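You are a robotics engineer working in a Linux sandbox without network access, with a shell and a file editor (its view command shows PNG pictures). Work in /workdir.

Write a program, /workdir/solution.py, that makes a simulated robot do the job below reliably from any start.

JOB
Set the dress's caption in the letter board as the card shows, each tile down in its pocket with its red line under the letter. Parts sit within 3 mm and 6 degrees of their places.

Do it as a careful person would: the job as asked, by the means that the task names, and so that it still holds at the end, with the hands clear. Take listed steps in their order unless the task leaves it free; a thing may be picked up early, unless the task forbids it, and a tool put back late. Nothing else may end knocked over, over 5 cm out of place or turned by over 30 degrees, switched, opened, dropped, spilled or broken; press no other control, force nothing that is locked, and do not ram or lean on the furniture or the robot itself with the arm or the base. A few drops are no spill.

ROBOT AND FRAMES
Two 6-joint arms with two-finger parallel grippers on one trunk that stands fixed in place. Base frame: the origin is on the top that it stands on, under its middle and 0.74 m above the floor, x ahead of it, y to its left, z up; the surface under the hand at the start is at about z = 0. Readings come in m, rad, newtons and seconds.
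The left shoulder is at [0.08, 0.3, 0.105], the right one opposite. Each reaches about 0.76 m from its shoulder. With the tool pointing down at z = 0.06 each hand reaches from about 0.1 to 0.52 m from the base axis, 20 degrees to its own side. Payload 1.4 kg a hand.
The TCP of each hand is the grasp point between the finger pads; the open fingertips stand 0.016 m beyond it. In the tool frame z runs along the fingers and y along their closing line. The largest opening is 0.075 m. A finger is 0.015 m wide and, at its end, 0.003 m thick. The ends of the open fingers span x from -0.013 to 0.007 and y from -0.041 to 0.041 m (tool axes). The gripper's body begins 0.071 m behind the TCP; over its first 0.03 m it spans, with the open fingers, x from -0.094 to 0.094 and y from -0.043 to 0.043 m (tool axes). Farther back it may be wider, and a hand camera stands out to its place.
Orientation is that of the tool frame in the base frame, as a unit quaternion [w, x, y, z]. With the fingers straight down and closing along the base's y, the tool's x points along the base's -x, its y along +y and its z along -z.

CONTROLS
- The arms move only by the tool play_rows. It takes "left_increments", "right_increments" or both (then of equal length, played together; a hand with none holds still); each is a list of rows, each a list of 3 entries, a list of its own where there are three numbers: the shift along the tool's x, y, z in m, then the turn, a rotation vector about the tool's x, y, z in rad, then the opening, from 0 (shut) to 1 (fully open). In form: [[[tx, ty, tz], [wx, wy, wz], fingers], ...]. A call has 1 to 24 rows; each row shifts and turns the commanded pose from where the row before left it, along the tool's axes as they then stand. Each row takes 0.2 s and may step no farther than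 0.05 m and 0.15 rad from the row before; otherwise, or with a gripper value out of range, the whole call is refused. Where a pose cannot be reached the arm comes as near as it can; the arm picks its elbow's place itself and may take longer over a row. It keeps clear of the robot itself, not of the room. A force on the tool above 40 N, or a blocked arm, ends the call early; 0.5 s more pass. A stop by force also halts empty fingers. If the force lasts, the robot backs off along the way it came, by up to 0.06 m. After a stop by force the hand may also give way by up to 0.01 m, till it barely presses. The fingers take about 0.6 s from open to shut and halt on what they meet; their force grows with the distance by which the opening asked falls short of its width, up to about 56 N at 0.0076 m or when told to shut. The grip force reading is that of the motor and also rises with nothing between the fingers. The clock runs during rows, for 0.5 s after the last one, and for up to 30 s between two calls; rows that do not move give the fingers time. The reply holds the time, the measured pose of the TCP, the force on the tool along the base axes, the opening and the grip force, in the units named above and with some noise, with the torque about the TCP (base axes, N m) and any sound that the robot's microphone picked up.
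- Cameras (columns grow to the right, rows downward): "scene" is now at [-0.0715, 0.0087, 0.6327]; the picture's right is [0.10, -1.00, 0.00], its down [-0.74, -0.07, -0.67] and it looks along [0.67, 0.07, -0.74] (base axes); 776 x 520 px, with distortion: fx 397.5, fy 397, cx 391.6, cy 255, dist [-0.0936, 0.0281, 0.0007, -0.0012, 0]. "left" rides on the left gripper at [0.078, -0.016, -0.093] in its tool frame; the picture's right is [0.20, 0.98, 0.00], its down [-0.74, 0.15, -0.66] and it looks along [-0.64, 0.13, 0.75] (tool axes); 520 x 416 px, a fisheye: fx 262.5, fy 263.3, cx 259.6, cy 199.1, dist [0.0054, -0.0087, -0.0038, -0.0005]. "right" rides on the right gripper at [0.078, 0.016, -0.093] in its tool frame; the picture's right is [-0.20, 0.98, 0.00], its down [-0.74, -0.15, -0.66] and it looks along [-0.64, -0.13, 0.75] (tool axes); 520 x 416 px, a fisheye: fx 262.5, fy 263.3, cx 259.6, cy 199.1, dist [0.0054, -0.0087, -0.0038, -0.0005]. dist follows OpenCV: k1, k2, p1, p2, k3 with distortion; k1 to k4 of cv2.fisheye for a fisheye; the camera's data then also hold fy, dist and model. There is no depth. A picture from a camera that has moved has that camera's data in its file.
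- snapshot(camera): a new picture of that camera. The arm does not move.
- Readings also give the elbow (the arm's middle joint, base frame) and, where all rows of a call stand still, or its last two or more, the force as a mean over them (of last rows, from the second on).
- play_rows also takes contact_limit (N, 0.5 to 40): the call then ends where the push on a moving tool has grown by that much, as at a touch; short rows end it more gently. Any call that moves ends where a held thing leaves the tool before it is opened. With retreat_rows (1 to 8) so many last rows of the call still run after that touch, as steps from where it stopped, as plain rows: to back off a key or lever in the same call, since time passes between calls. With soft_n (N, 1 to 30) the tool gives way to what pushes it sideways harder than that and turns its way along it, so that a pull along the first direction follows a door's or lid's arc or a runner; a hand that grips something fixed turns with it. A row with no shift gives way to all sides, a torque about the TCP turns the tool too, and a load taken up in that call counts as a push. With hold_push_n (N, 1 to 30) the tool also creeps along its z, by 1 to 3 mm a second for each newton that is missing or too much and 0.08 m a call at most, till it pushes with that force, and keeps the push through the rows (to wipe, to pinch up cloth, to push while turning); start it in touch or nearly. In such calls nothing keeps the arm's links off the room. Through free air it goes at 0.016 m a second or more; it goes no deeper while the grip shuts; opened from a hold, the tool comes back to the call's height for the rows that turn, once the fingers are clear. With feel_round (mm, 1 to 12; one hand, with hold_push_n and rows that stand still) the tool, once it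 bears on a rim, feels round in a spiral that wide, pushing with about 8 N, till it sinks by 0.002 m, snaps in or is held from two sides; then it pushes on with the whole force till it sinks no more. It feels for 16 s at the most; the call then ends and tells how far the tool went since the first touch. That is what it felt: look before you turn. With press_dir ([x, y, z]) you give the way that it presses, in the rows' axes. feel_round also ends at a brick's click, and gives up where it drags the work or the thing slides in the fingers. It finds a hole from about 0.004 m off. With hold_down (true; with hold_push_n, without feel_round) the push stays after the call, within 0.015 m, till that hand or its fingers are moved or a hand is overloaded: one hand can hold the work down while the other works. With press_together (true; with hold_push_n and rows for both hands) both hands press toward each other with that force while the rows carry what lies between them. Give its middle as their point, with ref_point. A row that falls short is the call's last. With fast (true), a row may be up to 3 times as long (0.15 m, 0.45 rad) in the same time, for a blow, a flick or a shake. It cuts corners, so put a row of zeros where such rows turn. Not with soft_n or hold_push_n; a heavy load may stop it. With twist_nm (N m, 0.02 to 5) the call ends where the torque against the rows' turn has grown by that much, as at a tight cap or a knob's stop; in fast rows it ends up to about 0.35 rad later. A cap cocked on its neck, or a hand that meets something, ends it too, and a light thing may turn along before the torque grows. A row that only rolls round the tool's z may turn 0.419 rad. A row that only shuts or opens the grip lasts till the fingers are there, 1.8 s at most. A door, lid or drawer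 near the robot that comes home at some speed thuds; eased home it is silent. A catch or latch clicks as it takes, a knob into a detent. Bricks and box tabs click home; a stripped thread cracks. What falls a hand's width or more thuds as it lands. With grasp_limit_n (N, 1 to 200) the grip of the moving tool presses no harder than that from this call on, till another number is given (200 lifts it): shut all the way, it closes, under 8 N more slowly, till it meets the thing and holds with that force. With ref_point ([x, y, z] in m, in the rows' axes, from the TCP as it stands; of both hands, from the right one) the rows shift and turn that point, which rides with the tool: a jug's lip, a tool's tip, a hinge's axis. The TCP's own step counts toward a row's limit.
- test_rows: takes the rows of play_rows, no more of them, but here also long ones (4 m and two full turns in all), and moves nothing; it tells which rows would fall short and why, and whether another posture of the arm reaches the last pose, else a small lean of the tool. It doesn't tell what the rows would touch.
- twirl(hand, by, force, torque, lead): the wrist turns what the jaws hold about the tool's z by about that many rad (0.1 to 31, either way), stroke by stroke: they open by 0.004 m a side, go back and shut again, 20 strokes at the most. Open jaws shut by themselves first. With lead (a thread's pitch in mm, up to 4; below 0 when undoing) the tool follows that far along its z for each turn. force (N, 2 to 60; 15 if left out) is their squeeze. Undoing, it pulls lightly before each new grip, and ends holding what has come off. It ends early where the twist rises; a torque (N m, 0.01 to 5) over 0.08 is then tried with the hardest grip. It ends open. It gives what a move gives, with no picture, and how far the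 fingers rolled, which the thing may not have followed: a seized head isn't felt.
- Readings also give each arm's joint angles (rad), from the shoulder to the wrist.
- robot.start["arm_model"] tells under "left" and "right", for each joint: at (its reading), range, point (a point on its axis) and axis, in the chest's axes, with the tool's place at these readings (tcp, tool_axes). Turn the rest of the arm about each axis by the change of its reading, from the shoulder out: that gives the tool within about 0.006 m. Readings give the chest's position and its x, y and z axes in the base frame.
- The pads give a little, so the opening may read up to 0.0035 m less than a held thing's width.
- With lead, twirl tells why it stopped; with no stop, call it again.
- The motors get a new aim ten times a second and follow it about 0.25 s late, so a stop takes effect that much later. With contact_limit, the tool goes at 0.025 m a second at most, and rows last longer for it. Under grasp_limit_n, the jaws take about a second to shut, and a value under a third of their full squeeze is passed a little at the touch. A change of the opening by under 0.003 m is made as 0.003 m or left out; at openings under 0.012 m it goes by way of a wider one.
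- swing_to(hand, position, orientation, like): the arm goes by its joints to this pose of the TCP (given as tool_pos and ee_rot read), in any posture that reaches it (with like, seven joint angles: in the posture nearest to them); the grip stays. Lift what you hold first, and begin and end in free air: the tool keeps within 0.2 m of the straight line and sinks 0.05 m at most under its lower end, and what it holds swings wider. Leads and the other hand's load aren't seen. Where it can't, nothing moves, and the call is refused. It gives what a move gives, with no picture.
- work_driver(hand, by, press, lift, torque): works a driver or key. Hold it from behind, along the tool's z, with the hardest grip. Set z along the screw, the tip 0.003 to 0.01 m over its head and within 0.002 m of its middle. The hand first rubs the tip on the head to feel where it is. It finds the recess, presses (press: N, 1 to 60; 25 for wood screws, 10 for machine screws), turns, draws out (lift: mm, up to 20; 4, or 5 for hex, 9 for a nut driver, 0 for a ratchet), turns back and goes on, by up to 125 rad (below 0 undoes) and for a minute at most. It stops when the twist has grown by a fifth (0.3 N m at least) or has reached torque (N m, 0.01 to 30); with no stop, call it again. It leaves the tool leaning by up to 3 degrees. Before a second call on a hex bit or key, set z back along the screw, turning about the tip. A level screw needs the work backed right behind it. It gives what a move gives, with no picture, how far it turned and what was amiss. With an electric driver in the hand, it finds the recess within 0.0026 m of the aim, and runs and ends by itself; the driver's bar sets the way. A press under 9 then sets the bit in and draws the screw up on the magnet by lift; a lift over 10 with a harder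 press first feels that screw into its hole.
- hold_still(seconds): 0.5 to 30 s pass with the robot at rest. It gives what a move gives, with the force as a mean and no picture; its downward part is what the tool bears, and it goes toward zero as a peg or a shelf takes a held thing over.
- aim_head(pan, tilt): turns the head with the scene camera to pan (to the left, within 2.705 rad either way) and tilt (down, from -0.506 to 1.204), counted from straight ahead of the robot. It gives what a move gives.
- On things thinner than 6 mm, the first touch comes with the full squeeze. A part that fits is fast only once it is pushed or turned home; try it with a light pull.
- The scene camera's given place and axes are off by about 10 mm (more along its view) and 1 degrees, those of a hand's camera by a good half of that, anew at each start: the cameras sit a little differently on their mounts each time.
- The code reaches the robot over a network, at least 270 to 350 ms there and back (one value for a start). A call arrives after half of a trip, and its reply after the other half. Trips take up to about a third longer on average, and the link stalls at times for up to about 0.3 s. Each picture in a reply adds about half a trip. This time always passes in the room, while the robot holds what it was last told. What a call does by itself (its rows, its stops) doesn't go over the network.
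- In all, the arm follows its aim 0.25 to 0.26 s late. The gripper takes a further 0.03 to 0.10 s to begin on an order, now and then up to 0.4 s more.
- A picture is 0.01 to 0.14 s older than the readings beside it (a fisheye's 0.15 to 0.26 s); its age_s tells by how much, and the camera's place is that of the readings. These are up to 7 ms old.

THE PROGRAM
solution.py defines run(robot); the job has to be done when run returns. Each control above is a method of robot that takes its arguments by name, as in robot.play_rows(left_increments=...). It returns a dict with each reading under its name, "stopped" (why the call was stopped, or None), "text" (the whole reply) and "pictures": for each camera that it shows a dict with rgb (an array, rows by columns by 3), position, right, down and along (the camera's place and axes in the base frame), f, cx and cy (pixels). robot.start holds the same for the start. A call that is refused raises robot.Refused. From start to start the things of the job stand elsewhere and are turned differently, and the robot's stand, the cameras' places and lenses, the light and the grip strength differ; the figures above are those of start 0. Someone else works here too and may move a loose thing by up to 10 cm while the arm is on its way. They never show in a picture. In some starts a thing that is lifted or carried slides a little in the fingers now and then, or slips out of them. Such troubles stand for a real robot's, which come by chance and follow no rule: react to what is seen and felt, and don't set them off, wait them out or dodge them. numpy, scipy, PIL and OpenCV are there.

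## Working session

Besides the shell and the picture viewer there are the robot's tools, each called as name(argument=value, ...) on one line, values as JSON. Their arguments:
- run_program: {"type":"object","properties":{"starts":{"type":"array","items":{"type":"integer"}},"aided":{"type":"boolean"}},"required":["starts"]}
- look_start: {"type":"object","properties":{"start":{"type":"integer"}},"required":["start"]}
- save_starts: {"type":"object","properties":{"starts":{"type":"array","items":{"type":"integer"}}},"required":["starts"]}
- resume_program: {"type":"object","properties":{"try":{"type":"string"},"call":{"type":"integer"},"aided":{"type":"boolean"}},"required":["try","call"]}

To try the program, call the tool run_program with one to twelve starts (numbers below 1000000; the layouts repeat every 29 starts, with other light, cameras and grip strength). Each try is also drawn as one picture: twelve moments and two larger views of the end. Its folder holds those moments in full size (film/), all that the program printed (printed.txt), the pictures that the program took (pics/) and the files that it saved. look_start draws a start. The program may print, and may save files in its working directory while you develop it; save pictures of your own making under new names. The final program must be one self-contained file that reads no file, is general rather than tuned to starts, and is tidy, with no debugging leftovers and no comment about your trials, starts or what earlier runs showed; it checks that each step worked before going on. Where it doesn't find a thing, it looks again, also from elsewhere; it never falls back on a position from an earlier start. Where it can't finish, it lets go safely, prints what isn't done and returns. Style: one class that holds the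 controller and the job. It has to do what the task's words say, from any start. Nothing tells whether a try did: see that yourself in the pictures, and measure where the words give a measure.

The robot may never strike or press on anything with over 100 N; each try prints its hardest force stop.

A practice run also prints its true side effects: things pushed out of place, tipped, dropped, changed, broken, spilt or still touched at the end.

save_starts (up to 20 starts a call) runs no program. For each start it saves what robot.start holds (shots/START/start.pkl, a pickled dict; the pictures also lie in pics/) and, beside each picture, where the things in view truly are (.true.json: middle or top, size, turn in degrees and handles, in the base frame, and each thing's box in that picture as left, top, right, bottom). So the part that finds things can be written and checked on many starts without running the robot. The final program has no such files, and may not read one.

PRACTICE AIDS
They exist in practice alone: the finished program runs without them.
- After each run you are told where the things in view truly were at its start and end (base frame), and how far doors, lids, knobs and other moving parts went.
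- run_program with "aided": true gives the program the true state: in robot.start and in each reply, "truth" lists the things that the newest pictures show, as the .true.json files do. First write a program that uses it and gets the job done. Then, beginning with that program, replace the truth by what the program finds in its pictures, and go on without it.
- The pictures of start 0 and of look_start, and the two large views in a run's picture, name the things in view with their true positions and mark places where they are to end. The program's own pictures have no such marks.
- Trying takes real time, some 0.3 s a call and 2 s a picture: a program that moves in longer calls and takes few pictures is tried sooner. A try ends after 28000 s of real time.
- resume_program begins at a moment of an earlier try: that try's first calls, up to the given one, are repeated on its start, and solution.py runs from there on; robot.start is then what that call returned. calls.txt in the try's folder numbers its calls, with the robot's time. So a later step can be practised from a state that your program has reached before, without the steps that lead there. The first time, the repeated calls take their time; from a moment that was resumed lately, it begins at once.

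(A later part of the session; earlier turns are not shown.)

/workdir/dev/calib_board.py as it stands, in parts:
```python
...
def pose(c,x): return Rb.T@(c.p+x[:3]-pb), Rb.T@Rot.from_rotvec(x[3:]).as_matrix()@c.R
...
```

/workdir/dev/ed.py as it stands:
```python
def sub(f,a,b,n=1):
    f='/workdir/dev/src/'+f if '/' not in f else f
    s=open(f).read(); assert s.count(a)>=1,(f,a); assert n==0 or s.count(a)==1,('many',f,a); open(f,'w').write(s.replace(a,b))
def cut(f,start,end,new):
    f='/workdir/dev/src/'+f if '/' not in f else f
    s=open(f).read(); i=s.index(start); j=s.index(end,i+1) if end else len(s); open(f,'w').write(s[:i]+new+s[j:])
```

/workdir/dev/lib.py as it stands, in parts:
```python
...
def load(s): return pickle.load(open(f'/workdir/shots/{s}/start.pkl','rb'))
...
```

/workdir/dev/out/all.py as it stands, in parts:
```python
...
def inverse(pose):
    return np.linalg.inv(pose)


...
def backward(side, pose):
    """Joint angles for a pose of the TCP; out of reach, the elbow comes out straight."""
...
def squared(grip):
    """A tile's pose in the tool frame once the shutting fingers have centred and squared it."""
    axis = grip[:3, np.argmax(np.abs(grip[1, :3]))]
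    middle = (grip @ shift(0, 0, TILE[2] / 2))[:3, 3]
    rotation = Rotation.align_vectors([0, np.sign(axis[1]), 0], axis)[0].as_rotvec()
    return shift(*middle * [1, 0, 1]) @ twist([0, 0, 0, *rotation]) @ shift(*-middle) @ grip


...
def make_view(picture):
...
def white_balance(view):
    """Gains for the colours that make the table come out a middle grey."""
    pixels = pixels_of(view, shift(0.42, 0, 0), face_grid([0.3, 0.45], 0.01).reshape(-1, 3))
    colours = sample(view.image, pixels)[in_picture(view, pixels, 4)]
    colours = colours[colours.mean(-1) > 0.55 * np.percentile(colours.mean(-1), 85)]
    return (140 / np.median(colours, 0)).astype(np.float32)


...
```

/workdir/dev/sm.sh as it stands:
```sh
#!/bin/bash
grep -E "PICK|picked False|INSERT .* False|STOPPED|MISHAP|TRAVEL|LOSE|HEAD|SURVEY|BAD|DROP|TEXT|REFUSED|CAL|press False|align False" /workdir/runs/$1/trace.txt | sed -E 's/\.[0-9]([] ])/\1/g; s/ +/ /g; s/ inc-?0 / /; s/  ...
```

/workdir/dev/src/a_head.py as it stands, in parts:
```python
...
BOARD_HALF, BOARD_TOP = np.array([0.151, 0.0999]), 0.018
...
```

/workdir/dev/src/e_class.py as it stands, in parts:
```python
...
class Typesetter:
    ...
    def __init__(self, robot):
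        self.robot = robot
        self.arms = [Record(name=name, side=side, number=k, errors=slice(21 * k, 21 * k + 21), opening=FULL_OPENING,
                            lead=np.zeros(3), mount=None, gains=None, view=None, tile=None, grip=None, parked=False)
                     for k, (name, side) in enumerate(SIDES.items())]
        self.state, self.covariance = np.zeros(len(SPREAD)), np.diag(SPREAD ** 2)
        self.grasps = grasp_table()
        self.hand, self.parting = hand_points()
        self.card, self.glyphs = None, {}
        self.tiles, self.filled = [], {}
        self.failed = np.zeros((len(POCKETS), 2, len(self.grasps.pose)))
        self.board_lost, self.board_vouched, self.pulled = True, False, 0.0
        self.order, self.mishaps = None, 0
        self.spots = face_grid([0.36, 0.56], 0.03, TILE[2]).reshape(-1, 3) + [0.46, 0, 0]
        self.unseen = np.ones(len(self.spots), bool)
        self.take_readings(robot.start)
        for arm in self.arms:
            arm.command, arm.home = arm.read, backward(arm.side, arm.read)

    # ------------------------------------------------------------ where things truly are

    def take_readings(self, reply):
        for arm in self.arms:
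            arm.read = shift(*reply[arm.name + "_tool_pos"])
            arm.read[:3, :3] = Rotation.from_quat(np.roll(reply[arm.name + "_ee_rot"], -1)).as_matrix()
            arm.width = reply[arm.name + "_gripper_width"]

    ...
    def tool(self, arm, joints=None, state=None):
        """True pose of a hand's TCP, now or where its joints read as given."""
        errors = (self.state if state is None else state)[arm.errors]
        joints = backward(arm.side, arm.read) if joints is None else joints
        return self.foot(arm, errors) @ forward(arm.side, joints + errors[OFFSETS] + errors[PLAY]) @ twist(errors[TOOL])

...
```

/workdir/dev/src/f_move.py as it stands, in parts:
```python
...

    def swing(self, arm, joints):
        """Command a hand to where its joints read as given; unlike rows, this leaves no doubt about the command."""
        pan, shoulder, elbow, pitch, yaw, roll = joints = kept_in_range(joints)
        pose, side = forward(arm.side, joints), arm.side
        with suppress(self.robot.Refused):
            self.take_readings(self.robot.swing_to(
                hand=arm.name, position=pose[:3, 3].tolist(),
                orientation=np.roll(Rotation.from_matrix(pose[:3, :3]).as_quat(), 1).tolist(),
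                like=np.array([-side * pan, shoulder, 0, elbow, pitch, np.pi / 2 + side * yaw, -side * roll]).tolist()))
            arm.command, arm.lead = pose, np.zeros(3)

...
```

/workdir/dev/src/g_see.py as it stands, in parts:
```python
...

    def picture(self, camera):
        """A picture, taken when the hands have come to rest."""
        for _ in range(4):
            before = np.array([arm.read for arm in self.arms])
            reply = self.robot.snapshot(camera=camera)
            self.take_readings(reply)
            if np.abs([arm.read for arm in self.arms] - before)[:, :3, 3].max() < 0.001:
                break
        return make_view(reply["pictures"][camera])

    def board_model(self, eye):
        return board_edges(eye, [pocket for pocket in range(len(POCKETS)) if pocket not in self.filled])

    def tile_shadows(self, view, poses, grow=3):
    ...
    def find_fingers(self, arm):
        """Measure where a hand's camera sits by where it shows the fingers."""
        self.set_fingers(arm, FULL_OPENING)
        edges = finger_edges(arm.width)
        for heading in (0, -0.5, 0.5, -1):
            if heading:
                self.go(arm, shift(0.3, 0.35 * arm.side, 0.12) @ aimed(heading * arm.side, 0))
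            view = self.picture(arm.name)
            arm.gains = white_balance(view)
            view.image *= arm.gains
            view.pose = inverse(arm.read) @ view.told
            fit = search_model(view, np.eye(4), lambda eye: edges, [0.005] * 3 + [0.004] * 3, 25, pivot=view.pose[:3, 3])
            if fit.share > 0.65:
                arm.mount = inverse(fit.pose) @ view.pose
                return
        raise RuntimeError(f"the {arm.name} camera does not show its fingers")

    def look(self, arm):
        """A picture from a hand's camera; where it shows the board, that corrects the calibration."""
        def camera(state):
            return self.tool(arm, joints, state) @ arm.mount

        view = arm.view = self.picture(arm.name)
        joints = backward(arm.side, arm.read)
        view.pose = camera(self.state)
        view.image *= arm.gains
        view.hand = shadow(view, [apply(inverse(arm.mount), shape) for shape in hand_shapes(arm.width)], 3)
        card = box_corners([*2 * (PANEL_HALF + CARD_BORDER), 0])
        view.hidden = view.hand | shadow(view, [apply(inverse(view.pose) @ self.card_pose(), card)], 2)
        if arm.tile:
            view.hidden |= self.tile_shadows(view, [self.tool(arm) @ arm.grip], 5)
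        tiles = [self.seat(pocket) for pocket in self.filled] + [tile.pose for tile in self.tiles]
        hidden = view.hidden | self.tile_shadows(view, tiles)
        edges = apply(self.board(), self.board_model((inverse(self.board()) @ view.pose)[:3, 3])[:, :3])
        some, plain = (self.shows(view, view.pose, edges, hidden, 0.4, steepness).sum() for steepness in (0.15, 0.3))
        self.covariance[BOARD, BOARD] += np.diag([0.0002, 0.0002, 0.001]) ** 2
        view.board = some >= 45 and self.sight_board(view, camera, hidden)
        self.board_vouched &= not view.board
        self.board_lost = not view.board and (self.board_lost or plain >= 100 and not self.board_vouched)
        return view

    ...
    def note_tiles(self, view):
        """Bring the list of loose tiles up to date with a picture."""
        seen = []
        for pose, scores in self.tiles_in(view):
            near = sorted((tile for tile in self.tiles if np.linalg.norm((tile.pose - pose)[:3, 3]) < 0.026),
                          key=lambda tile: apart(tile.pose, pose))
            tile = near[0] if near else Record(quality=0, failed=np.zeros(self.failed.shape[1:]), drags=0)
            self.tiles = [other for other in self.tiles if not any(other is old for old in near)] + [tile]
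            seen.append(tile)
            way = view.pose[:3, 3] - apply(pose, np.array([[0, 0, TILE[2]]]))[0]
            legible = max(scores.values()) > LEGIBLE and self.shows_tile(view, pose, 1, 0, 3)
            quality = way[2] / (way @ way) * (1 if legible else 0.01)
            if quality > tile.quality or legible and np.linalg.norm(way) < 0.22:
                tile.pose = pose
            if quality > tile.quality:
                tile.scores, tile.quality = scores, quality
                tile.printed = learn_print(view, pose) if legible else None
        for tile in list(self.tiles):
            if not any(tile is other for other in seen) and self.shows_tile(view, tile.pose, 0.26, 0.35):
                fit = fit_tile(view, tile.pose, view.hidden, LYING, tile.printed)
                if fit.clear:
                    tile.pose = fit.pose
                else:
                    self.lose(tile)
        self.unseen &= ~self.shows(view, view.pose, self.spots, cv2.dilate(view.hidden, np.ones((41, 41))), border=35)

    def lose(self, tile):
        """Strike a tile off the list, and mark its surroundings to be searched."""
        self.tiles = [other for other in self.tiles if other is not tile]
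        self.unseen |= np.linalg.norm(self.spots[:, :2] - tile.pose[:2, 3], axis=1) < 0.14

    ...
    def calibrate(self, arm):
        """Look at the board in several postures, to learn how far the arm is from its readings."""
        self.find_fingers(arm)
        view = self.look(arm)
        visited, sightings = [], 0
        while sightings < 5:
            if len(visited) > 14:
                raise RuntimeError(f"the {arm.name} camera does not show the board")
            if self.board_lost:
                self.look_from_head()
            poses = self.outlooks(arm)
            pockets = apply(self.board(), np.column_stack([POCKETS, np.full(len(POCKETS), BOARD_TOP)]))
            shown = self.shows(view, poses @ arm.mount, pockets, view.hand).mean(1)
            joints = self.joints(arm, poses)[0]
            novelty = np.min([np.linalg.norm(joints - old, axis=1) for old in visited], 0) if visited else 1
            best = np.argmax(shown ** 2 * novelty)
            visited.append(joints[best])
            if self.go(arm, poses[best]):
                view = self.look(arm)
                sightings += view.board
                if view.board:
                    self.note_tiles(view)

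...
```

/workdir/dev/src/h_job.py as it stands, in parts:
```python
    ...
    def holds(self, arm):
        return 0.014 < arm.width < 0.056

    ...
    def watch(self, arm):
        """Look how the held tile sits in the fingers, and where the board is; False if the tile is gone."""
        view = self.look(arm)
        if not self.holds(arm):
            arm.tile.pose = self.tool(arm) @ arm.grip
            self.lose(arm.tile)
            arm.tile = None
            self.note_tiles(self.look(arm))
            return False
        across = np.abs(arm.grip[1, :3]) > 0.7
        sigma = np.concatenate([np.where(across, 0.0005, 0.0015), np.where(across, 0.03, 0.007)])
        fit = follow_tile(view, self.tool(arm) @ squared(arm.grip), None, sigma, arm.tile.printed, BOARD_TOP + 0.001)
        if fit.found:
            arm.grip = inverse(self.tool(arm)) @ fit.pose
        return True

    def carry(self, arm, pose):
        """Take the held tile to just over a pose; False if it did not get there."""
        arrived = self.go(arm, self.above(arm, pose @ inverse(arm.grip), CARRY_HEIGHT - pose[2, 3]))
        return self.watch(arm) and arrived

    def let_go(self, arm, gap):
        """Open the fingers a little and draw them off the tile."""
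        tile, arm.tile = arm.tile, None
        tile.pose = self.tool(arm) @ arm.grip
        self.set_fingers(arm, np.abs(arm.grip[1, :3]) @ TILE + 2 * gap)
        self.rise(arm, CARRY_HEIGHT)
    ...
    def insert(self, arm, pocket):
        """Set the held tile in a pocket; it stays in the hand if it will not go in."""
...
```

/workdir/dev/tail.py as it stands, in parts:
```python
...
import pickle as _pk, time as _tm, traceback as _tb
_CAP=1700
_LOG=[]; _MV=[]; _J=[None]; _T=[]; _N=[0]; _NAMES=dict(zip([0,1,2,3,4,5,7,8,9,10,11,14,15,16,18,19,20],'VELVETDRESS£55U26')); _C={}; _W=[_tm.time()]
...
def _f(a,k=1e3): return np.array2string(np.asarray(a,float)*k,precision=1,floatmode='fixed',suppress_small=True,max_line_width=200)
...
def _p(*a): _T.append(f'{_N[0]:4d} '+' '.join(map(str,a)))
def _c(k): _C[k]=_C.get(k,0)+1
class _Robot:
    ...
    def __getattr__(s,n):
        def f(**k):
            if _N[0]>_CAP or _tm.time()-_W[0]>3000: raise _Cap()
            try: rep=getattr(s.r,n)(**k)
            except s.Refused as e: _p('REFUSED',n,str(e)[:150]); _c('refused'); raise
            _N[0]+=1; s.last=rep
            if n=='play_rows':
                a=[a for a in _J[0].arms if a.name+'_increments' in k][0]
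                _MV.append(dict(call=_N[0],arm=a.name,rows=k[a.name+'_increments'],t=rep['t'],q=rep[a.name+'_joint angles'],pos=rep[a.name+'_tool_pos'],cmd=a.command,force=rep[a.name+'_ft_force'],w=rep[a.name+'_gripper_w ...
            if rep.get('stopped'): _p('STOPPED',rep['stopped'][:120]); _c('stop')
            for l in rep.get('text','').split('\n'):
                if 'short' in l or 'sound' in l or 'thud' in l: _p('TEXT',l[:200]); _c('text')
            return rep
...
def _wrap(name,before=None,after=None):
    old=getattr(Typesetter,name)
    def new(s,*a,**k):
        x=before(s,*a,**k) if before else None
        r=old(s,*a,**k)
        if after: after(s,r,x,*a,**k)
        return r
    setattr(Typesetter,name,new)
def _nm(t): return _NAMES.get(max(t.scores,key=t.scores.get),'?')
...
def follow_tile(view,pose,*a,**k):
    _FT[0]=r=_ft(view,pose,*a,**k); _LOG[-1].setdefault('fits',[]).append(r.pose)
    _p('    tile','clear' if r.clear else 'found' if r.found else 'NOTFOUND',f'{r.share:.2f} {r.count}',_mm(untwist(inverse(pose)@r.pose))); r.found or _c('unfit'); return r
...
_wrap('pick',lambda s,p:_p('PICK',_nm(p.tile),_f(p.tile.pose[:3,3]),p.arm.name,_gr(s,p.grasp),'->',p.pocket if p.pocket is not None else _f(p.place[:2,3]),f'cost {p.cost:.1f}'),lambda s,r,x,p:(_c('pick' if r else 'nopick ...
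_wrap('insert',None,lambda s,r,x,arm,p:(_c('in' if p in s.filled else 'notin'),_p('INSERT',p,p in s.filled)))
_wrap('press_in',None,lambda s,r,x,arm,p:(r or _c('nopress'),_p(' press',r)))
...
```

```bash
cd /workdir/dev && python - <<'E'
from ed import *
sub('g_see.py','Record(quality=0,','Record(quality=-np.inf,')
sub('/workdir/dev/tail.py',"_wrap('insert',","""_wrap('drag_tile',lambda s,p:(_c('drag'),_p('DRAG',_nm(p.tile),_f(p.tile.pose[:3,3]),p.arm.name,_f(p.way),f'tilt {np.degrees(np.arccos(-p.touch[2,2])):.0f} cost {p.cost:.1f}')),lambda s,r,x,p:_p('DRAGGED',_f(p.tile.pose[:3,3]),any(t is p.tile for t in s.tiles)))
_wrap('pull_board',lambda s,p:(_c('pull'),_p('PULL',p.pocket,p.arm.name,f'cost {p.cost:.1f}')),lambda s,r,x,p:_p('PULLED',_f(s.pulled)))
_wrap('glide',None,lambda s,r,x,arm,poses,*a,**k:k and _p('   haul',_f(s.tool(arm)[:3,3]),'lead',_f(arm.command[:3,3]-arm.read[:3,3])))
_wrap('insert',""")
sub('/workdir/dev/sm.sh','PICK|','PICK|DRAG|PULL|')
sub('/workdir/dev/tail.py',"            if n=='play_rows':","            if n=='snapshot': _c('snap')\n            if n=='play_rows':")
sub('/workdir/dev/tail.py',"_CAP=1700","_CAP=2000")
E
./build.sh
```

```text
1723 ../solution.py
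```

run_program(starts=[62,63,70,74,77,60,47,49])

```text
start 62: the program crashed; ended at 11 s after 8 calls; force stops 0; side effects: none; picture: runs/018_start62/film.png
truly, at the start (base frame, m): letter board middle [0.435, -0.03, 0.01], turned 0.0 degrees; letter tile middle [0.303, 0.34, 0.01], turned 145.0 degrees; letter tile middle [0.557, -0.269, 0.01], turned -21.0 degrees; letter tile middle [0.141, -0.241, 0.01], turned 22.0 degrees; letter tile middle [0.414, 0.23, 0.01], turned -150.0 degrees; letter tile middle [0.434, -0.181, 0.01], turned 23.0 degrees; letter tile middle [0.329, 0.238, 0.01], turned 79.0 degrees; letter tile middle [0.484, 0.327, 0.01], turned 75.0 degrees; letter tile middle [0.542, 0.125, 0.01], turned 73.0 degrees; letter tile middle [0.245, 0.157, 0.01], turned 141.0 degrees; letter tile middle [0.58, 0.217, 0.01], turned -17.0 degrees; letter tile middle [0.36, -0.305, 0.01], turned -43.0 degrees; letter tile middle [0.497, -0.348, 0.01], turned -88.0 degrees; letter tile middle [0.218, -0.309, 0.01], turned -74.0 degrees; letter tile middle [0.584, -0.203, 0.01], turned 48.0 degrees; letter tile middle [0.43, 0.15, 0.01], turned 118.0 degrees
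truly, at the end (base frame, m): letter board middle [0.435, -0.03, 0.01], turned 0.0 degrees; letter tile middle [0.303, 0.34, 0.01], turned 145.0 degrees; letter tile middle [0.557, -0.269, 0.01], turned -21.0 degrees; letter tile middle [0.141, -0.241, 0.01], turned 22.0 degrees; letter tile middle [0.414, 0.23, 0.01], turned -150.0 degrees; letter tile middle [0.434, -0.181, 0.01], turned 23.0 degrees; letter tile middle [0.329, 0.238, 0.01], turned 79.0 degrees; letter tile middle [0.484, 0.327, 0.01], turned 75.0 degrees; letter tile middle [0.542, 0.125, 0.01], turned 73.0 degrees; letter tile middle [0.245, 0.157, 0.01], turned 141.0 degrees; letter tile middle [0.58, 0.217, 0.01], turned -17.0 degrees; letter tile middle [0.36, -0.305, 0.01], turned -43.0 degrees; letter tile middle [0.497, -0.348, 0.01], turned -88.0 degrees; letter tile middle [0.218, -0.309, 0.01], turned -74.0 degrees; letter tile middle [0.584, -0.203, 0.01], turned 48.0 degrees; letter tile middle [0.43, 0.15, 0.01], turned 118.0 degrees
filled 0 calls 8 cpu 0 wall 8 {'snap': 1}
Traceback (most recent call last):
  File "solution.py", line 1719, in run
    try: J.run()
         ~~~~~^^
  File "solution.py", line 1627, in run
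    self.set_caption()
    ~~~~~~~~~~~~~~~~^^
  File "solution.py", line 1603, in set_caption
    self.look_from_head()
    ~~~~~~~~~~~~~~~~~~~^^
  File "solution.py", line 1674, in new
    r=old(s,*a,**k)
  File "solution.py", line 1123, in look_from_head
    view = self.picture("scene")
  File "solution.py", line 1083, in picture
    self.take_readings(reply)
    ~~~~~~~~~~~~~~~~~~^^^^^^^
  File "solution.py", line 732, in take_readings
    arm.read = shift(*reply[arm.name + "_tool_pos"])
                      ~~~~~^^^^^^^^^^^^^^^^^^^^^^^^
KeyError: 'left_tool_pos'

start 63: the program crashed; ended at 12 s after 8 calls; force stops 0; side effects: none; picture: runs/018_start63/film.png
truly, at the start (base frame, m): letter board middle [0.536, -0.051, 0.01], turned -90.0 degrees; letter tile middle [0.638, 0.298, 0.01], turned 100.0 degrees; letter tile middle [0.578, -0.306, 0.01], turned 149.0 degrees; letter tile middle [0.419, -0.324, 0.01], turned -135.0 degrees; letter tile middle [0.437, 0.268, 0.01], turned -173.0 degrees; letter tile middle [0.476, -0.255, 0.01], turned 26.0 degrees; letter tile middle [0.388, 0.327, 0.01], turned 58.0 degrees; letter tile middle [0.407, 0.158, 0.01], turned 163.0 degrees; letter tile middle [0.582, 0.22, 0.01], turned 40.0 degrees; letter tile middle [0.327, -0.033, 0.01], turned -135.0 degrees; letter tile middle [0.257, 0.112, 0.01], turned -62.0 degrees; letter tile middle [0.675, -0.296, 0.01], turned -119.0 degrees; letter tile middle [0.378, -0.207, 0.01], turned 149.0 degrees; letter tile middle [0.508, -0.466, 0.01], turned -81.0 degrees; letter tile middle [0.23, -0.345, 0.01], turned 128.0 degrees; letter tile middle [0.33, 0.216, 0.01], turned 38.0 degrees
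truly, at the end (base frame, m): letter board middle [0.536, -0.051, 0.01], turned -90.0 degrees; letter tile middle [0.638, 0.298, 0.01], turned 100.0 degrees; letter tile middle [0.578, -0.306, 0.01], turned 149.0 degrees; letter tile middle [0.419, -0.324, 0.01], turned -135.0 degrees; letter tile middle [0.437, 0.268, 0.01], turned -173.0 degrees; letter tile middle [0.476, -0.255, 0.01], turned 26.0 degrees; letter tile middle [0.388, 0.327, 0.01], turned 58.0 degrees; letter tile middle [0.407, 0.158, 0.01], turned 163.0 degrees; letter tile middle [0.582, 0.22, 0.01], turned 40.0 degrees; letter tile middle [0.327, -0.033, 0.01], turned -135.0 degrees; letter tile middle [0.257, 0.112, 0.01], turned -62.0 degrees; letter tile middle [0.675, -0.296, 0.01], turned -119.0 degrees; letter tile middle [0.378, -0.207, 0.01], turned 149.0 degrees; letter tile middle [0.508, -0.466, 0.01], turned -81.0 degrees; letter tile middle [0.23, -0.345, 0.01], turned 128.0 degrees; letter tile middle [0.33, 0.216, 0.01], turned 38.0 degrees
filled 0 calls 8 cpu 0 wall 8 {'snap': 1}
Traceback (most recent call last):
  File "solution.py", line 1719, in run
    try: J.run()
         ~~~~~^^
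  File "solution.py", line 1627, in run
    self.set_caption()
    ~~~~~~~~~~~~~~~~^^
  File "solution.py", line 1603, in set_caption
    self.look_from_head()
    ~~~~~~~~~~~~~~~~~~~^^
  File "solution.py", line 1674, in new
    r=old(s,*a,**k)
  File "solution.py", line 1123, in look_from_head
    view = self.picture("scene")
  File "solution.py", line 1083, in picture
    self.take_readings(reply)
    ~~~~~~~~~~~~~~~~~~^^^^^^^
  File "solution.py", line 732, in take_readings
    arm.read = shift(*reply[arm.name + "_tool_pos"])
                      ~~~~~^^^^^^^^^^^^^^^^^^^^^^^^
KeyError: 'left_tool_pos'

start 70: the program crashed; ended at 12 s after 8 calls; force stops 0; side effects: none; picture: runs/018_start70/film.png
truly, at the start (base frame, m): letter board middle [0.522, 0.049, 0.01], turned -92.0 degrees; letter tile middle [0.682, 0.402, 0.01], turned -143.0 degrees; letter tile middle [0.411, -0.154, 0.01], turned -109.0 degrees; letter tile middle [0.39, -0.235, 0.01], turned -61.0 degrees; letter tile middle [0.681, 0.193, 0.01], turned 41.0 degrees; letter tile middle [0.689, -0.031, 0.01], turned -158.0 degrees; letter tile middle [0.466, 0.375, 0.01], turned -62.0 degrees; letter tile middle [0.325, 0.35, 0.01], turned -119.0 degrees; letter tile middle [0.366, 0.121, 0.01], turned 81.0 degrees; letter tile middle [0.364, 0.046, 0.01], turned 174.0 degrees; letter tile middle [0.577, 0.289, 0.01], turned 150.0 degrees; letter tile middle [0.289, -0.147, 0.01], turned 130.0 degrees; letter tile middle [0.295, -0.021, 0.01], turned -169.0 degrees; letter tile middle [0.505, -0.199, 0.01], turned 142.0 degrees; letter tile middle [0.682, -0.227, 0.01], turned 71.0 degrees; letter tile middle [0.687, 0.306, 0.01], turned 23.0 degrees
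truly, at the end (base frame, m): letter board middle [0.522, 0.049, 0.01], turned -92.0 degrees; letter tile middle [0.682, 0.402, 0.01], turned -143.0 degrees; letter tile middle [0.411, -0.154, 0.01], turned -109.0 degrees; letter tile middle [0.39, -0.235, 0.01], turned -61.0 degrees; letter tile middle [0.681, 0.193, 0.01], turned 41.0 degrees; letter tile middle [0.689, -0.031, 0.01], turned -158.0 degrees; letter tile middle [0.466, 0.375, 0.01], turned -62.0 degrees; letter tile middle [0.325, 0.35, 0.01], turned -119.0 degrees; letter tile middle [0.366, 0.121, 0.01], turned 81.0 degrees; letter tile middle [0.364, 0.046, 0.01], turned 174.0 degrees; letter tile middle [0.577, 0.289, 0.01], turned 150.0 degrees; letter tile middle [0.289, -0.147, 0.01], turned 130.0 degrees; letter tile middle [0.295, -0.021, 0.01], turned -169.0 degrees; letter tile middle [0.505, -0.199, 0.01], turned 142.0 degrees; letter tile middle [0.682, -0.227, 0.01], turned 71.0 degrees; letter tile middle [0.687, 0.306, 0.01], turned 23.0 degrees
filled 0 calls 8 cpu 0 wall 8 {'snap': 1}
Traceback (most recent call last):
  File "solution.py", line 1719, in run
    try: J.run()
         ~~~~~^^
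  File "solution.py", line 1627, in run
    self.set_caption()
    ~~~~~~~~~~~~~~~~^^
  File "solution.py", line 1603, in set_caption
    self.look_from_head()
    ~~~~~~~~~~~~~~~~~~~^^
  File "solution.py", line 1674, in new
    r=old(s,*a,**k)
  File "solution.py", line 1123, in look_from_head
    view = self.picture("scene")
  File "solution.py", line 1083, in picture
    self.take_readings(reply)
    ~~~~~~~~~~~~~~~~~~^^^^^^^
  File "solution.py", line 732, in take_readings
    arm.read = shift(*reply[arm.name + "_tool_pos"])
                      ~~~~~^^^^^^^^^^^^^^^^^^^^^^^^
KeyError: 'left_tool_pos'

start 74: the program crashed; ended at 11 s after 8 calls; force stops 0; side effects: none; picture: runs/018_start74/film.png
truly, at the start (base frame, m): letter board middle [0.543, -0.016, 0.01], turned -178.0 degrees; letter tile middle [0.314, 0.334, 0.01], turned -105.0 degrees; letter tile middle [0.596, -0.383, 0.01], turned -131.0 degrees; letter tile middle [0.282, -0.211, 0.01], turned 115.0 degrees; letter tile middle [0.473, 0.35, 0.01], turned -107.0 degrees; letter tile middle [0.531, -0.361, 0.01], turned 30.0 degrees; letter tile middle [0.447, 0.143, 0.01], turned 161.0 degrees; letter tile middle [0.308, -0.018, 0.01], turned 117.0 degrees; letter tile middle [0.769, 0.309, 0.01], turned -172.0 degrees; letter tile middle [0.277, 0.214, 0.01], turned -167.0 degrees; letter tile middle [0.292, 0.148, 0.01], turned -109.0 degrees; letter tile middle [0.664, -0.285, 0.01], turned 76.0 degrees; letter tile middle [0.399, -0.197, 0.01], turned -140.0 degrees; letter tile middle [0.523, -0.26, 0.01], turned 143.0 degrees; letter tile middle [0.479, -0.196, 0.01], turned 175.0 degrees; letter tile middle [0.472, 0.263, 0.01], turned -27.0 degrees
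truly, at the end (base frame, m): letter board middle [0.543, -0.016, 0.01], turned -178.0 degrees; letter tile middle [0.314, 0.334, 0.01], turned -105.0 degrees; letter tile middle [0.596, -0.383, 0.01], turned -131.0 degrees; letter tile middle [0.282, -0.211, 0.01], turned 115.0 degrees; letter tile middle [0.473, 0.35, 0.01], turned -107.0 degrees; letter tile middle [0.531, -0.361, 0.01], turned 30.0 degrees; letter tile middle [0.447, 0.143, 0.01], turned 161.0 degrees; letter tile middle [0.308, -0.018, 0.01], turned 117.0 degrees; letter tile middle [0.769, 0.309, 0.01], turned -172.0 degrees; letter tile middle [0.277, 0.214, 0.01], turned -167.0 degrees; letter tile middle [0.292, 0.148, 0.01], turned -109.0 degrees; letter tile middle [0.664, -0.285, 0.01], turned 76.0 degrees; letter tile middle [0.399, -0.197, 0.01], turned -140.0 degrees; letter tile middle [0.523, -0.26, 0.01], turned 143.0 degrees; letter tile middle [0.479, -0.196, 0.01], turned 175.0 degrees; letter tile middle [0.472, 0.263, 0.01], turned -27.0 degrees
filled 0 calls 8 cpu 0 wall 7 {'snap': 1}
Traceback (most recent call last):
  File "solution.py", line 1719, in run
    try: J.run()
         ~~~~~^^
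  File "solution.py", line 1627, in run
    self.set_caption()
    ~~~~~~~~~~~~~~~~^^
  File "solution.py", line 1603, in set_caption
    self.look_from_head()
    ~~~~~~~~~~~~~~~~~~~^^
  File "solution.py", line 1674, in new
    r=old(s,*a,**k)
  File "solution.py", line 1123, in look_from_head
    view = self.picture("scene")
  File "solution.py", line 1083, in picture
    self.take_readings(reply)
    ~~~~~~~~~~~~~~~~~~^^^^^^^
  File "solution.py", line 732, in take_readings
    arm.read = shift(*reply[arm.name + "_tool_pos"])
                      ~~~~~^^^^^^^^^^^^^^^^^^^^^^^^
KeyError: 'left_tool_pos'

start 77: the program crashed; ended at 12 s after 8 calls; force stops 0; side effects: none; picture: runs/018_start77/film.png
truly, at the start (base frame, m): letter board middle [0.53, 0.05, 0.01], turned -90.0 degrees; letter tile middle [0.529, 0.303, 0.01], turned -46.0 degrees; letter tile middle [0.393, -0.358, 0.01], turned -101.0 degrees; letter tile middle [0.597, -0.172, 0.01], turned -107.0 degrees; letter tile middle [0.396, 0.001, 0.01], turned -87.0 degrees; letter tile middle [0.271, -0.005, 0.01], turned -11.0 degrees; letter tile middle [0.418, 0.239, 0.01], turned -176.0 degrees; letter tile middle [0.313, 0.391, 0.01], turned -114.0 degrees; letter tile middle [0.359, 0.238, 0.01], turned -171.0 degrees; letter tile middle [0.348, 0.1, 0.01], turned 62.0 degrees; letter tile middle [0.409, 0.335, 0.01], turned -102.0 degrees; letter tile middle [0.322, -0.163, 0.01], turned 101.0 degrees; letter tile middle [0.714, -0.154, 0.01], turned 44.0 degrees; letter tile middle [0.478, -0.325, 0.01], turned 116.0 degrees; letter tile middle [0.462, -0.188, 0.01], turned -86.0 degrees; letter tile middle [0.595, 0.361, 0.01], turned 26.0 degrees
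truly, at the end (base frame, m): letter board middle [0.53, 0.05, 0.01], turned -90.0 degrees; letter tile middle [0.529, 0.303, 0.01], turned -46.0 degrees; letter tile middle [0.393, -0.358, 0.01], turned -101.0 degrees; letter tile middle [0.597, -0.172, 0.01], turned -107.0 degrees; letter tile middle [0.396, 0.001, 0.01], turned -87.0 degrees; letter tile middle [0.271, -0.005, 0.01], turned -11.0 degrees; letter tile middle [0.418, 0.239, 0.01], turned -176.0 degrees; letter tile middle [0.313, 0.391, 0.01], turned -114.0 degrees; letter tile middle [0.359, 0.238, 0.01], turned -171.0 degrees; letter tile middle [0.348, 0.1, 0.01], turned 62.0 degrees; letter tile middle [0.409, 0.335, 0.01], turned -102.0 degrees; letter tile middle [0.322, -0.163, 0.01], turned 101.0 degrees; letter tile middle [0.714, -0.154, 0.01], turned 44.0 degrees; letter tile middle [0.478, -0.325, 0.01], turned 116.0 degrees; letter tile middle [0.462, -0.188, 0.01], turned -86.0 degrees; letter tile middle [0.595, 0.361, 0.01], turned 26.0 degrees
filled 0 calls 8 cpu 0 wall 8 {'snap': 1}
Traceback (most recent call last):
  File "solution.py", line 1719, in run
    try: J.run()
         ~~~~~^^
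  File "solution.py", line 1627, in run
    self.set_caption()
    ~~~~~~~~~~~~~~~~^^
  File "solution.py", line 1603, in set_caption
    self.look_from_head()
    ~~~~~~~~~~~~~~~~~~~^^
  File "solution.py", line 1674, in new
    r=old(s,*a,**k)
  File "solution.py", line 1123, in look_from_head
    view = self.picture("scene")
  File "solution.py", line 1083, in picture
    self.take_readings(reply)
    ~~~~~~~~~~~~~~~~~~^^^^^^^
  File "solution.py", line 732, in take_readings
    arm.read = shift(*reply[arm.name + "_tool_pos"])
                      ~~~~~^^^^^^^^^^^^^^^^^^^^^^^^
KeyError: 'left_tool_pos'

start 60: the program crashed; ended at 12 s after 8 calls; force stops 0; side effects: none; picture: runs/018_start60/film.png
truly, at the start (base frame, m): letter board middle [0.492, 0.04, 0.01], turned -87.0 degrees; letter tile middle [0.46, 0.456, 0.01], turned -113.0 degrees; letter tile middle [0.346, -0.17, 0.01], turned -31.0 degrees; letter tile middle [0.453, -0.168, 0.01], turned -133.0 degrees; letter tile middle [0.421, 0.245, 0.01], turned -12.0 degrees; letter tile middle [0.333, -0.073, 0.01], turned -79.0 degrees; letter tile middle [0.26, 0.346, 0.01], turned -117.0 degrees; letter tile middle [0.19, 0.21, 0.01], turned 63.0 degrees; letter tile middle [0.248, 0.112, 0.01], turned -156.0 degrees; letter tile middle [0.554, 0.355, 0.01], turned -113.0 degrees; letter tile middle [0.339, 0.124, 0.01], turned 154.0 degrees; letter tile middle [0.314, -0.004, 0.01], turned -142.0 degrees; letter tile middle [0.619, -0.227, 0.01], turned -163.0 degrees; letter tile middle [0.35, -0.304, 0.01], turned 94.0 degrees; letter tile middle [0.436, -0.344, 0.01], turned 98.0 degrees; letter tile middle [0.629, 0.389, 0.01], turned 56.0 degrees
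truly, at the end (base frame, m): letter board middle [0.492, 0.04, 0.01], turned -87.0 degrees; letter tile middle [0.46, 0.456, 0.01], turned -113.0 degrees; letter tile middle [0.346, -0.17, 0.01], turned -31.0 degrees; letter tile middle [0.453, -0.168, 0.01], turned -133.0 degrees; letter tile middle [0.421, 0.245, 0.01], turned -12.0 degrees; letter tile middle [0.333, -0.073, 0.01], turned -79.0 degrees; letter tile middle [0.26, 0.346, 0.01], turned -117.0 degrees; letter tile middle [0.19, 0.21, 0.01], turned 63.0 degrees; letter tile middle [0.248, 0.112, 0.01], turned -156.0 degrees; letter tile middle [0.554, 0.355, 0.01], turned -113.0 degrees; letter tile middle [0.339, 0.124, 0.01], turned 154.0 degrees; letter tile middle [0.314, -0.004, 0.01], turned -142.0 degrees; letter tile middle [0.619, -0.227, 0.01], turned -163.0 degrees; letter tile middle [0.35, -0.304, 0.01], turned 94.0 degrees; letter tile middle [0.436, -0.344, 0.01], turned 98.0 degrees; letter tile middle [0.629, 0.389, 0.01], turned 56.0 degrees
filled 0 calls 8 cpu 0 wall 8 {'snap': 1}
Traceback (most recent call last):
  File "solution.py", line 1719, in run
    try: J.run()
         ~~~~~^^
  File "solution.py", line 1627, in run
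    self.set_caption()
    ~~~~~~~~~~~~~~~~^^
  File "solution.py", line 1603, in set_caption
    self.look_from_head()
    ~~~~~~~~~~~~~~~~~~~^^
  File "solution.py", line 1674, in new
    r=old(s,*a,**k)
  File "solution.py", line 1123, in look_from_head
    view = self.picture("scene")
  File "solution.py", line 1083, in picture
    self.take_readings(reply)
    ~~~~~~~~~~~~~~~~~~^^^^^^^
  File "solution.py", line 732, in take_readings
    arm.read = shift(*reply[arm.name + "_tool_pos"])
                      ~~~~~^^^^^^^^^^^^^^^^^^^^^^^^
KeyError: 'left_tool_pos'

start 47: the program crashed; ended at 11 s after 8 calls; force stops 0; side effects: none; picture: runs/018_start47/film.png
truly, at the start (base frame, m): letter board middle [0.53, 0.05, 0.01], turned -90.0 degrees; letter tile middle [0.381, 0.341, 0.01], turned 69.0 degrees; letter tile middle [0.535, -0.369, 0.01], turned 15.0 degrees; letter tile middle [0.378, -0.171, 0.01], turned 68.0 degrees; letter tile middle [0.282, 0.086, 0.01], turned 151.0 degrees; letter tile middle [0.309, -0.119, 0.01], turned -171.0 degrees; letter tile middle [0.419, 0.261, 0.01], turned -5.0 degrees; letter tile middle [0.376, -0.046, 0.01], turned -93.0 degrees; letter tile middle [0.317, 0.223, 0.01], turned 59.0 degrees; letter tile middle [0.417, 0.474, 0.01], turned 53.0 degrees; letter tile middle [0.526, 0.283, 0.01], turned 7.0 degrees; letter tile middle [0.305, -0.359, 0.01], turned 31.0 degrees; letter tile middle [0.565, -0.15, 0.01], turned 165.0 degrees; letter tile middle [0.541, -0.228, 0.01], turned -118.0 degrees; letter tile middle [0.666, -0.221, 0.01], turned -155.0 degrees; letter tile middle [0.703, 0.244, 0.01], turned -118.0 degrees
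truly, at the end (base frame, m): letter board middle [0.53, 0.05, 0.01], turned -90.0 degrees; letter tile middle [0.381, 0.341, 0.01], turned 69.0 degrees; letter tile middle [0.535, -0.369, 0.01], turned 15.0 degrees; letter tile middle [0.378, -0.171, 0.01], turned 68.0 degrees; letter tile middle [0.282, 0.086, 0.01], turned 151.0 degrees; letter tile middle [0.309, -0.119, 0.01], turned -171.0 degrees; letter tile middle [0.419, 0.261, 0.01], turned -5.0 degrees; letter tile middle [0.376, -0.046, 0.01], turned -93.0 degrees; letter tile middle [0.317, 0.223, 0.01], turned 59.0 degrees; letter tile middle [0.417, 0.474, 0.01], turned 53.0 degrees; letter tile middle [0.526, 0.283, 0.01], turned 7.0 degrees; letter tile middle [0.305, -0.359, 0.01], turned 31.0 degrees; letter tile middle [0.565, -0.15, 0.01], turned 165.0 degrees; letter tile middle [0.541, -0.228, 0.01], turned -118.0 degrees; letter tile middle [0.666, -0.221, 0.01], turned -155.0 degrees; letter tile middle [0.703, 0.244, 0.01], turned -118.0 degrees
filled 0 calls 8 cpu 0 wall 8 {'snap': 1}
Traceback (most recent call last):
  File "solution.py", line 1719, in run
    try: J.run()
         ~~~~~^^
  File "solution.py", line 1627, in run
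    self.set_caption()
    ~~~~~~~~~~~~~~~~^^
  File "solution.py", line 1603, in set_caption
    self.look_from_head()
    ~~~~~~~~~~~~~~~~~~~^^
  File "solution.py", line 1674, in new
    r=old(s,*a,**k)
  File "solution.py", line 1123, in look_from_head
    view = self.picture("scene")
  File "solution.py", line 1083, in picture
    self.take_readings(reply)
    ~~~~~~~~~~~~~~~~~~^^^^^^^
  File "solution.py", line 732, in take_readings
    arm.read = shift(*reply[arm.name + "_tool_pos"])
                      ~~~~~^^^^^^^^^^^^^^^^^^^^^^^^
KeyError: 'left_tool_pos'

start 49: the program crashed; ended at 11 s after 8 calls; force stops 0; side effects: none; picture: runs/018_start49/film.png
truly, at the start (base frame, m): letter board middle [0.48, 0.05, 0.01], turned -90.0 degrees; letter tile middle [0.669, 0.432, 0.01], turned -14.0 degrees; letter tile middle [0.328, 0.115, 0.01], turned -41.0 degrees; letter tile middle [0.598, -0.324, 0.01], turned 119.0 degrees; letter tile middle [0.4, 0.251, 0.01], turned 117.0 degrees; letter tile middle [0.348, -0.217, 0.01], turned 96.0 degrees; letter tile middle [0.51, 0.315, 0.01], turned 61.0 degrees; letter tile middle [0.341, -0.007, 0.01], turned 158.0 degrees; letter tile middle [0.335, 0.185, 0.01], turned 129.0 degrees; letter tile middle [0.676, 0.313, 0.01], turned -76.0 degrees; letter tile middle [0.549, 0.253, 0.01], turned -56.0 degrees; letter tile middle [0.345, -0.278, 0.01], turned 102.0 degrees; letter tile middle [0.514, -0.191, 0.01], turned 123.0 degrees; letter tile middle [0.428, -0.325, 0.01], turned -3.0 degrees; letter tile middle [0.528, -0.293, 0.01], turned 87.0 degrees; letter tile middle [0.313, 0.282, 0.01], turned 4.0 degrees
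truly, at the end (base frame, m): letter board middle [0.48, 0.05, 0.01], turned -90.0 degrees; letter tile middle [0.669, 0.432, 0.01], turned -14.0 degrees; letter tile middle [0.328, 0.115, 0.01], turned -41.0 degrees; letter tile middle [0.598, -0.324, 0.01], turned 119.0 degrees; letter tile middle [0.4, 0.251, 0.01], turned 117.0 degrees; letter tile middle [0.348, -0.217, 0.01], turned 96.0 degrees; letter tile middle [0.51, 0.315, 0.01], turned 61.0 degrees; letter tile middle [0.341, -0.007, 0.01], turned 158.0 degrees; letter tile middle [0.335, 0.185, 0.01], turned 129.0 degrees; letter tile middle [0.676, 0.313, 0.01], turned -76.0 degrees; letter tile middle [0.549, 0.253, 0.01], turned -56.0 degrees; letter tile middle [0.345, -0.278, 0.01], turned 102.0 degrees; letter tile middle [0.514, -0.191, 0.01], turned 123.0 degrees; letter tile middle [0.428, -0.325, 0.01], turned -3.0 degrees; letter tile middle [0.528, -0.293, 0.01], turned 87.0 degrees; letter tile middle [0.313, 0.282, 0.01], turned 4.0 degrees
filled 0 calls 8 cpu 0 wall 8 {'snap': 1}
Traceback (most recent call last):
  File "solution.py", line 1719, in run
    try: J.run()
         ~~~~~^^
  File "solution.py", line 1627, in run
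    self.set_caption()
    ~~~~~~~~~~~~~~~~^^
  File "solution.py", line 1603, in set_caption
    self.look_from_head()
    ~~~~~~~~~~~~~~~~~~~^^
  File "solution.py", line 1674, in new
    r=old(s,*a,**k)
  File "solution.py", line 1123, in look_from_head
    view = self.picture("scene")
  File "solution.py", line 1083, in picture
    self.take_readings(reply)
    ~~~~~~~~~~~~~~~~~~^^^^^^^
  File "solution.py", line 732, in take_readings
    arm.read = shift(*reply[arm.name + "_tool_pos"])
                      ~~~~~^^^^^^^^^^^^^^^^^^^^^^^^
KeyError: 'left_tool_pos'
```

```bash
cd /workdir/dev && python - <<'E'
from lib import *
for run in ['017_start40','017_start32','017_start46']:
    log=pickle.load(open(f'/workdir/runs/{run}/log.pkl','rb')); s=load(int(run[-2:])%29)
    for a in('left','right'):
        M=np.array([inverse(l['read'])@l['told'] for l in log if l['arm']==a]); d=np.linalg.norm(M[:,:3,3]-np.median(M[:,:3,3],0),axis=1)*1e3
        print(run,a,len(d),np.percentile(d,[25,50,75,90,97,100]).round(2),(d>1.2).mean().round(2),(M[0,:3,3]-np.median(M[:,:3,3],0))*1e3)
E
python - <<'E'
import sys; sys.path.insert(0,'/workdir/dev')
from ed import *
cut('g_see.py','    def picture(self','    def board_model','''    def picture(self, camera):
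        return make_view(self.robot.snapshot(camera=camera)["pictures"][camera])

    def steady_picture(self, arm):
        """A picture from a hand's camera, taken once the hand has come to rest."""
        for _ in range(4):
            view = self.picture(arm.name)
            if np.linalg.norm((view.told - arm.read @ arm.told_mount)[:3, 3]) < 0.0012:
                break
            self.rest()
        return view

''')
sub('g_see.py','view = arm.view = self.picture(arm.name)','view = arm.view = self.steady_picture(arm)')
sub('g_see.py','''            view = self.picture(arm.name)
            arm.gains = white_balance(view)
            view.image *= arm.gains
            view.pose = inverse(arm.read) @ view.told
''','''            view = self.picture(arm.name)
            arm.gains = white_balance(view)
            view.image *= arm.gains
            view.pose = arm.told_mount
''')
sub('e_class.py','''            arm.command, arm.home = arm.read, backward(arm.side, arm.read)
''','''            arm.command, arm.home = arm.read, backward(arm.side, arm.read)
            arm.told_mount = inverse(arm.read) @ make_view(robot.start["pictures"][arm.name]).told
''')
sub('f_move.py','''    def swing(self''','''    def rest(self):
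        self.take_readings(self.robot.hold_still(seconds=0.5))

    def swing(self''')
cut('h_job.py','''        view = self.look(arm)
        if not self.holds(arm):''','    def carry(','''        across = np.abs(arm.grip[1, :3]) > 0.7
        sigma = np.concatenate([np.where(across, 0.0005, 0.0015), np.where(across, 0.03, 0.007)])
        view = self.look(arm)
        fit = follow_tile(view, self.tool(arm) @ squared(arm.grip), None, sigma, arm.tile.printed, BOARD_TOP + 0.001)
        if fit.found:
            arm.grip = inverse(self.tool(arm)) @ fit.pose
        else:
            self.rest()
        if self.holds(arm):
            return True
        arm.tile.pose = self.tool(arm) @ arm.grip
        self.lose(arm.tile)
        arm.tile = None
        self.note_tiles(self.look(arm))
        return False

''')
sub('/workdir/dev/tail.py',"if n=='snapshot': _c('snap')","if n=='hold_still': _c('rest')")
E
cd /workdir/dev && echo "_CAP=190" > cap.py && ./build.sh cap.py
```

```text
017_start40 left 174 [0.69 1.   1.28 1.67 2.39 4.26] 0.31 [ 0.6498  0.4758 -0.0183]
017_start40 right 75 [0.33 0.49 0.75 0.99 1.4  1.85] 0.05 [-0.0726  0.8302 -0.0158]
017_start32 left 145 [0.53 0.76 1.11 1.31 1.69 5.9 ] 0.16 [-0.0398  0.5518  0.25  ]
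017_start32 right 103 [0.3  0.45 0.68 1.07 1.93 4.57] 0.08 [-0.1283 -0.0467  0.182 ]
017_start46 left 68 [ 0.49  0.75  1.07  1.24  1.58 11.43] 0.13 [-1.1444  0.071   0.2241]
017_start46 right 131 [0.4  0.54 0.66 0.88 1.07 2.01] 0.02 [-0.425  -0.2867  0.195 ]
1732 ../solution.py
```

run_program(starts=[74])

```text
start 74: the program ran to its end; ended at 362 s after 191 calls; force stops 0; side effects: cb tile11 is still touched; picture: runs/019_start74/film.png
truly, at the start (base frame, m): letter board middle [0.543, -0.016, 0.01], turned -178.0 degrees; letter tile middle [0.314, 0.334, 0.01], turned -105.0 degrees; letter tile middle [0.596, -0.383, 0.01], turned -131.0 degrees; letter tile middle [0.282, -0.211, 0.01], turned 115.0 degrees; letter tile middle [0.473, 0.35, 0.01], turned -107.0 degrees; letter tile middle [0.531, -0.361, 0.01], turned 30.0 degrees; letter tile middle [0.447, 0.143, 0.01], turned 161.0 degrees; letter tile middle [0.308, -0.018, 0.01], turned 117.0 degrees; letter tile middle [0.769, 0.309, 0.01], turned -172.0 degrees; letter tile middle [0.277, 0.214, 0.01], turned -167.0 degrees; letter tile middle [0.292, 0.148, 0.01], turned -109.0 degrees; letter tile middle [0.664, -0.285, 0.01], turned 76.0 degrees; letter tile middle [0.399, -0.197, 0.01], turned -140.0 degrees; letter tile middle [0.523, -0.26, 0.01], turned 143.0 degrees; letter tile middle [0.479, -0.196, 0.01], turned 175.0 degrees; letter tile middle [0.472, 0.263, 0.01], turned -27.0 degrees
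truly, at the end (base frame, m): letter board middle [0.518, -0.017, 0.01], turned -177.0 degrees; letter tile middle [0.314, 0.334, 0.01], turned -105.0 degrees; letter tile middle [0.596, -0.383, 0.01], turned -131.0 degrees; letter tile middle [0.282, -0.211, 0.01], turned 115.0 degrees; letter tile middle [0.473, 0.35, 0.01], turned -107.0 degrees; letter tile middle [0.531, -0.361, 0.01], turned 30.0 degrees; letter tile middle [0.447, 0.143, 0.01], turned 161.0 degrees; letter tile middle [0.308, -0.018, 0.01], turned 117.0 degrees; letter tile middle [0.769, 0.31, 0.01], turned -172.0 degrees; letter tile middle [0.277, 0.214, 0.01], turned -167.0 degrees; letter tile middle [0.292, 0.148, 0.01], turned -109.0 degrees; letter tile middle [0.664, -0.285, 0.01], turned 76.0 degrees; letter tile middle [0.399, -0.197, 0.01], turned -140.0 degrees; letter tile middle [0.523, -0.26, 0.01], turned 143.0 degrees; letter tile middle [0.479, -0.196, 0.01], turned 175.0 degrees; letter tile middle [0.472, 0.263, 0.01], turned -27.0 degrees
CAPPED
filled 0 calls 191 cpu 29 wall 279 {'head': 3, 'rest': 2, 'survey': 1, 'pull': 1, 'drag': 5, 'lose': 4}
```

```bash
cd /workdir/dev && grep -E "CAL|HEAD" /workdir/runs/019_start74/trace.txt | cut -c1-170; awk '/PULL /{p=1} p' /workdir/runs/019_start74/trace.txt | head -48 | cut -c1-150
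```

```text
   8 HEAD board [ 539.0  -12.6 -177.7] 17
  32 HEAD board [ 544.8  -16.9 -177.8] 17
  39 CAL left [-0.3  0.2 -0.6  4.3  2.1  2.4] [-0.5  0.4  0.6] [-0.2 -0.2  0.1 -1.0  6.2  1.7] tiles 10
  60 CAL right [ 0.1  0.0  0.8  1.3 -0.2  0.1] [ 0.4 -1.7  0.2] [ 0.1  0.3 -0.2 -1.8 -4.5 -1.9] tiles 13
 134 HEAD board [ 519.1  -17.8 -176.9] 17
 119 PULL 13 left cost -0.3
 122   look l board True  0.67 327 [ 0.2  1.6  0.2  0.0  0.1 -0.3]
 123    nudge 1 [0.3 0.2 0.8] lead [-0.3 -0.4 -0.7]
 124   look l board True  0.61 253 [-0.2  0.1 -0.0  0.1  0.0  0.1]
 125    haul [417.6  -9.5  29.4] lead [-0.1  0.3 -4.4]
 126    haul [399.9 -12.4  30.2] lead [-30.0   2.7  -6.3]
 127    haul [374.8 -15.8  33.6] lead [-34.5   6.4  -9.8]
 134 HEAD board [ 519.1  -17.8 -176.9] 17
 134 PULLED 25.4
 134 DRAG R [772.1 311.2  -0.0] left [-60.0   0.0   0.0] tilt 50 cost 1.6
 138   look l board False  None 
 138     tile clear 0.96 79 [-1.4  2.3  0.0  0.0  0.0 -1.4]
 139    nudge 1 [-0.6  0.6 -2.4] lead [ 0.5 -0.6  2.5]
 140   look l board False  None 
 140     tile clear 0.92 65 [-0.4  0.1  0.4  0.0  0.0 -0.5]
 141    nudge 1 [-0.1  1.0  0.2] lead [ 0.1 -1.0 -0.2]
 142    haul [768.3 312.4  32.1] lead [ -2.8  -1.0 -12.3]
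 143    haul [702.1 311.4  15.1] lead [-0.1  0.0  5.0]
 148   look l board False  None 
 148 DRAGGED [714.2 309.1   0.4] True
 148 DRAG R [773.6 311.0  -0.2] left [-15.0  26.0   0.0] tilt 50 cost 2.5
 152   look l board False  None 
 152     tile clear 0.89 73 [0.1 0.8 0.1 0.1 0.1 0.7]
 153    nudge 1 [-0.3 -0.1 -1.6] lead [0.3 0.1 1.7]
 154   look l board False  None 
 154     tile clear 0.88 63 [-0.3  1.1  0.9  0.0  0.0 -0.5]
 155    nudge 1 [ 0.3 -0.5  2.3] lead [-0.3  0.5 -2.3]
 156    haul [766.8 308.1  32.5] lead [ -2.9   0.8 -12.3]
 157    haul [754.3 335.8  32.2] lead [ -6.4   1.0 -12.1]
 160   look l board False  None 
 160 LOSE R [714.2 309.1   0.4]
 160 LOSE R [759.1 335.1   0.8]
 160 DRAGGED [759.1 335.1   0.8] False
 160 DRAG R [773.4 310.8   0.8] left [-60.0   0.0   0.0] tilt 50 cost 1.6
 163   look l board False  None 
 163     tile clear 0.95 78 [-0.1  0.3 -0.5  0.1  0.0  0.4]
 164    nudge 1 [-0.3  0.7 -3.3] lead [ 0.2 -0.7  3.3]
 165   look l board False  None 
 165     tile clear 0.87 62 [-0.1  0.1 -0.0  0.0  0.0 -0.5]
 166    nudge 1 [-1.4  0.7 -3.7] lead [ 1.3 -0.7  3.7]
 167    haul [768.2 312.1  31.8] lead [ -3.2   0.8 -12.1]
 168    haul [701.4 312.1  16.3] lead [-0.3  0.7  3.7]
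 171   look l board False  None 
 171 DRAGGED [713.7 310.4   0.3] True
 171 DRAG R [773.4 310.1   0.3] left [-15.0  26.0   0.0] tilt 50 cost 2.5
 175   look l board False  None 
 175     tile clear 0.98 80 [-0.0 -0.7 -0.4  0.0  0.1  0.6]
 177    nudge 2 [ 1.6 -0.3  4.5] lead [-0.9  0.4 -1.5]
```

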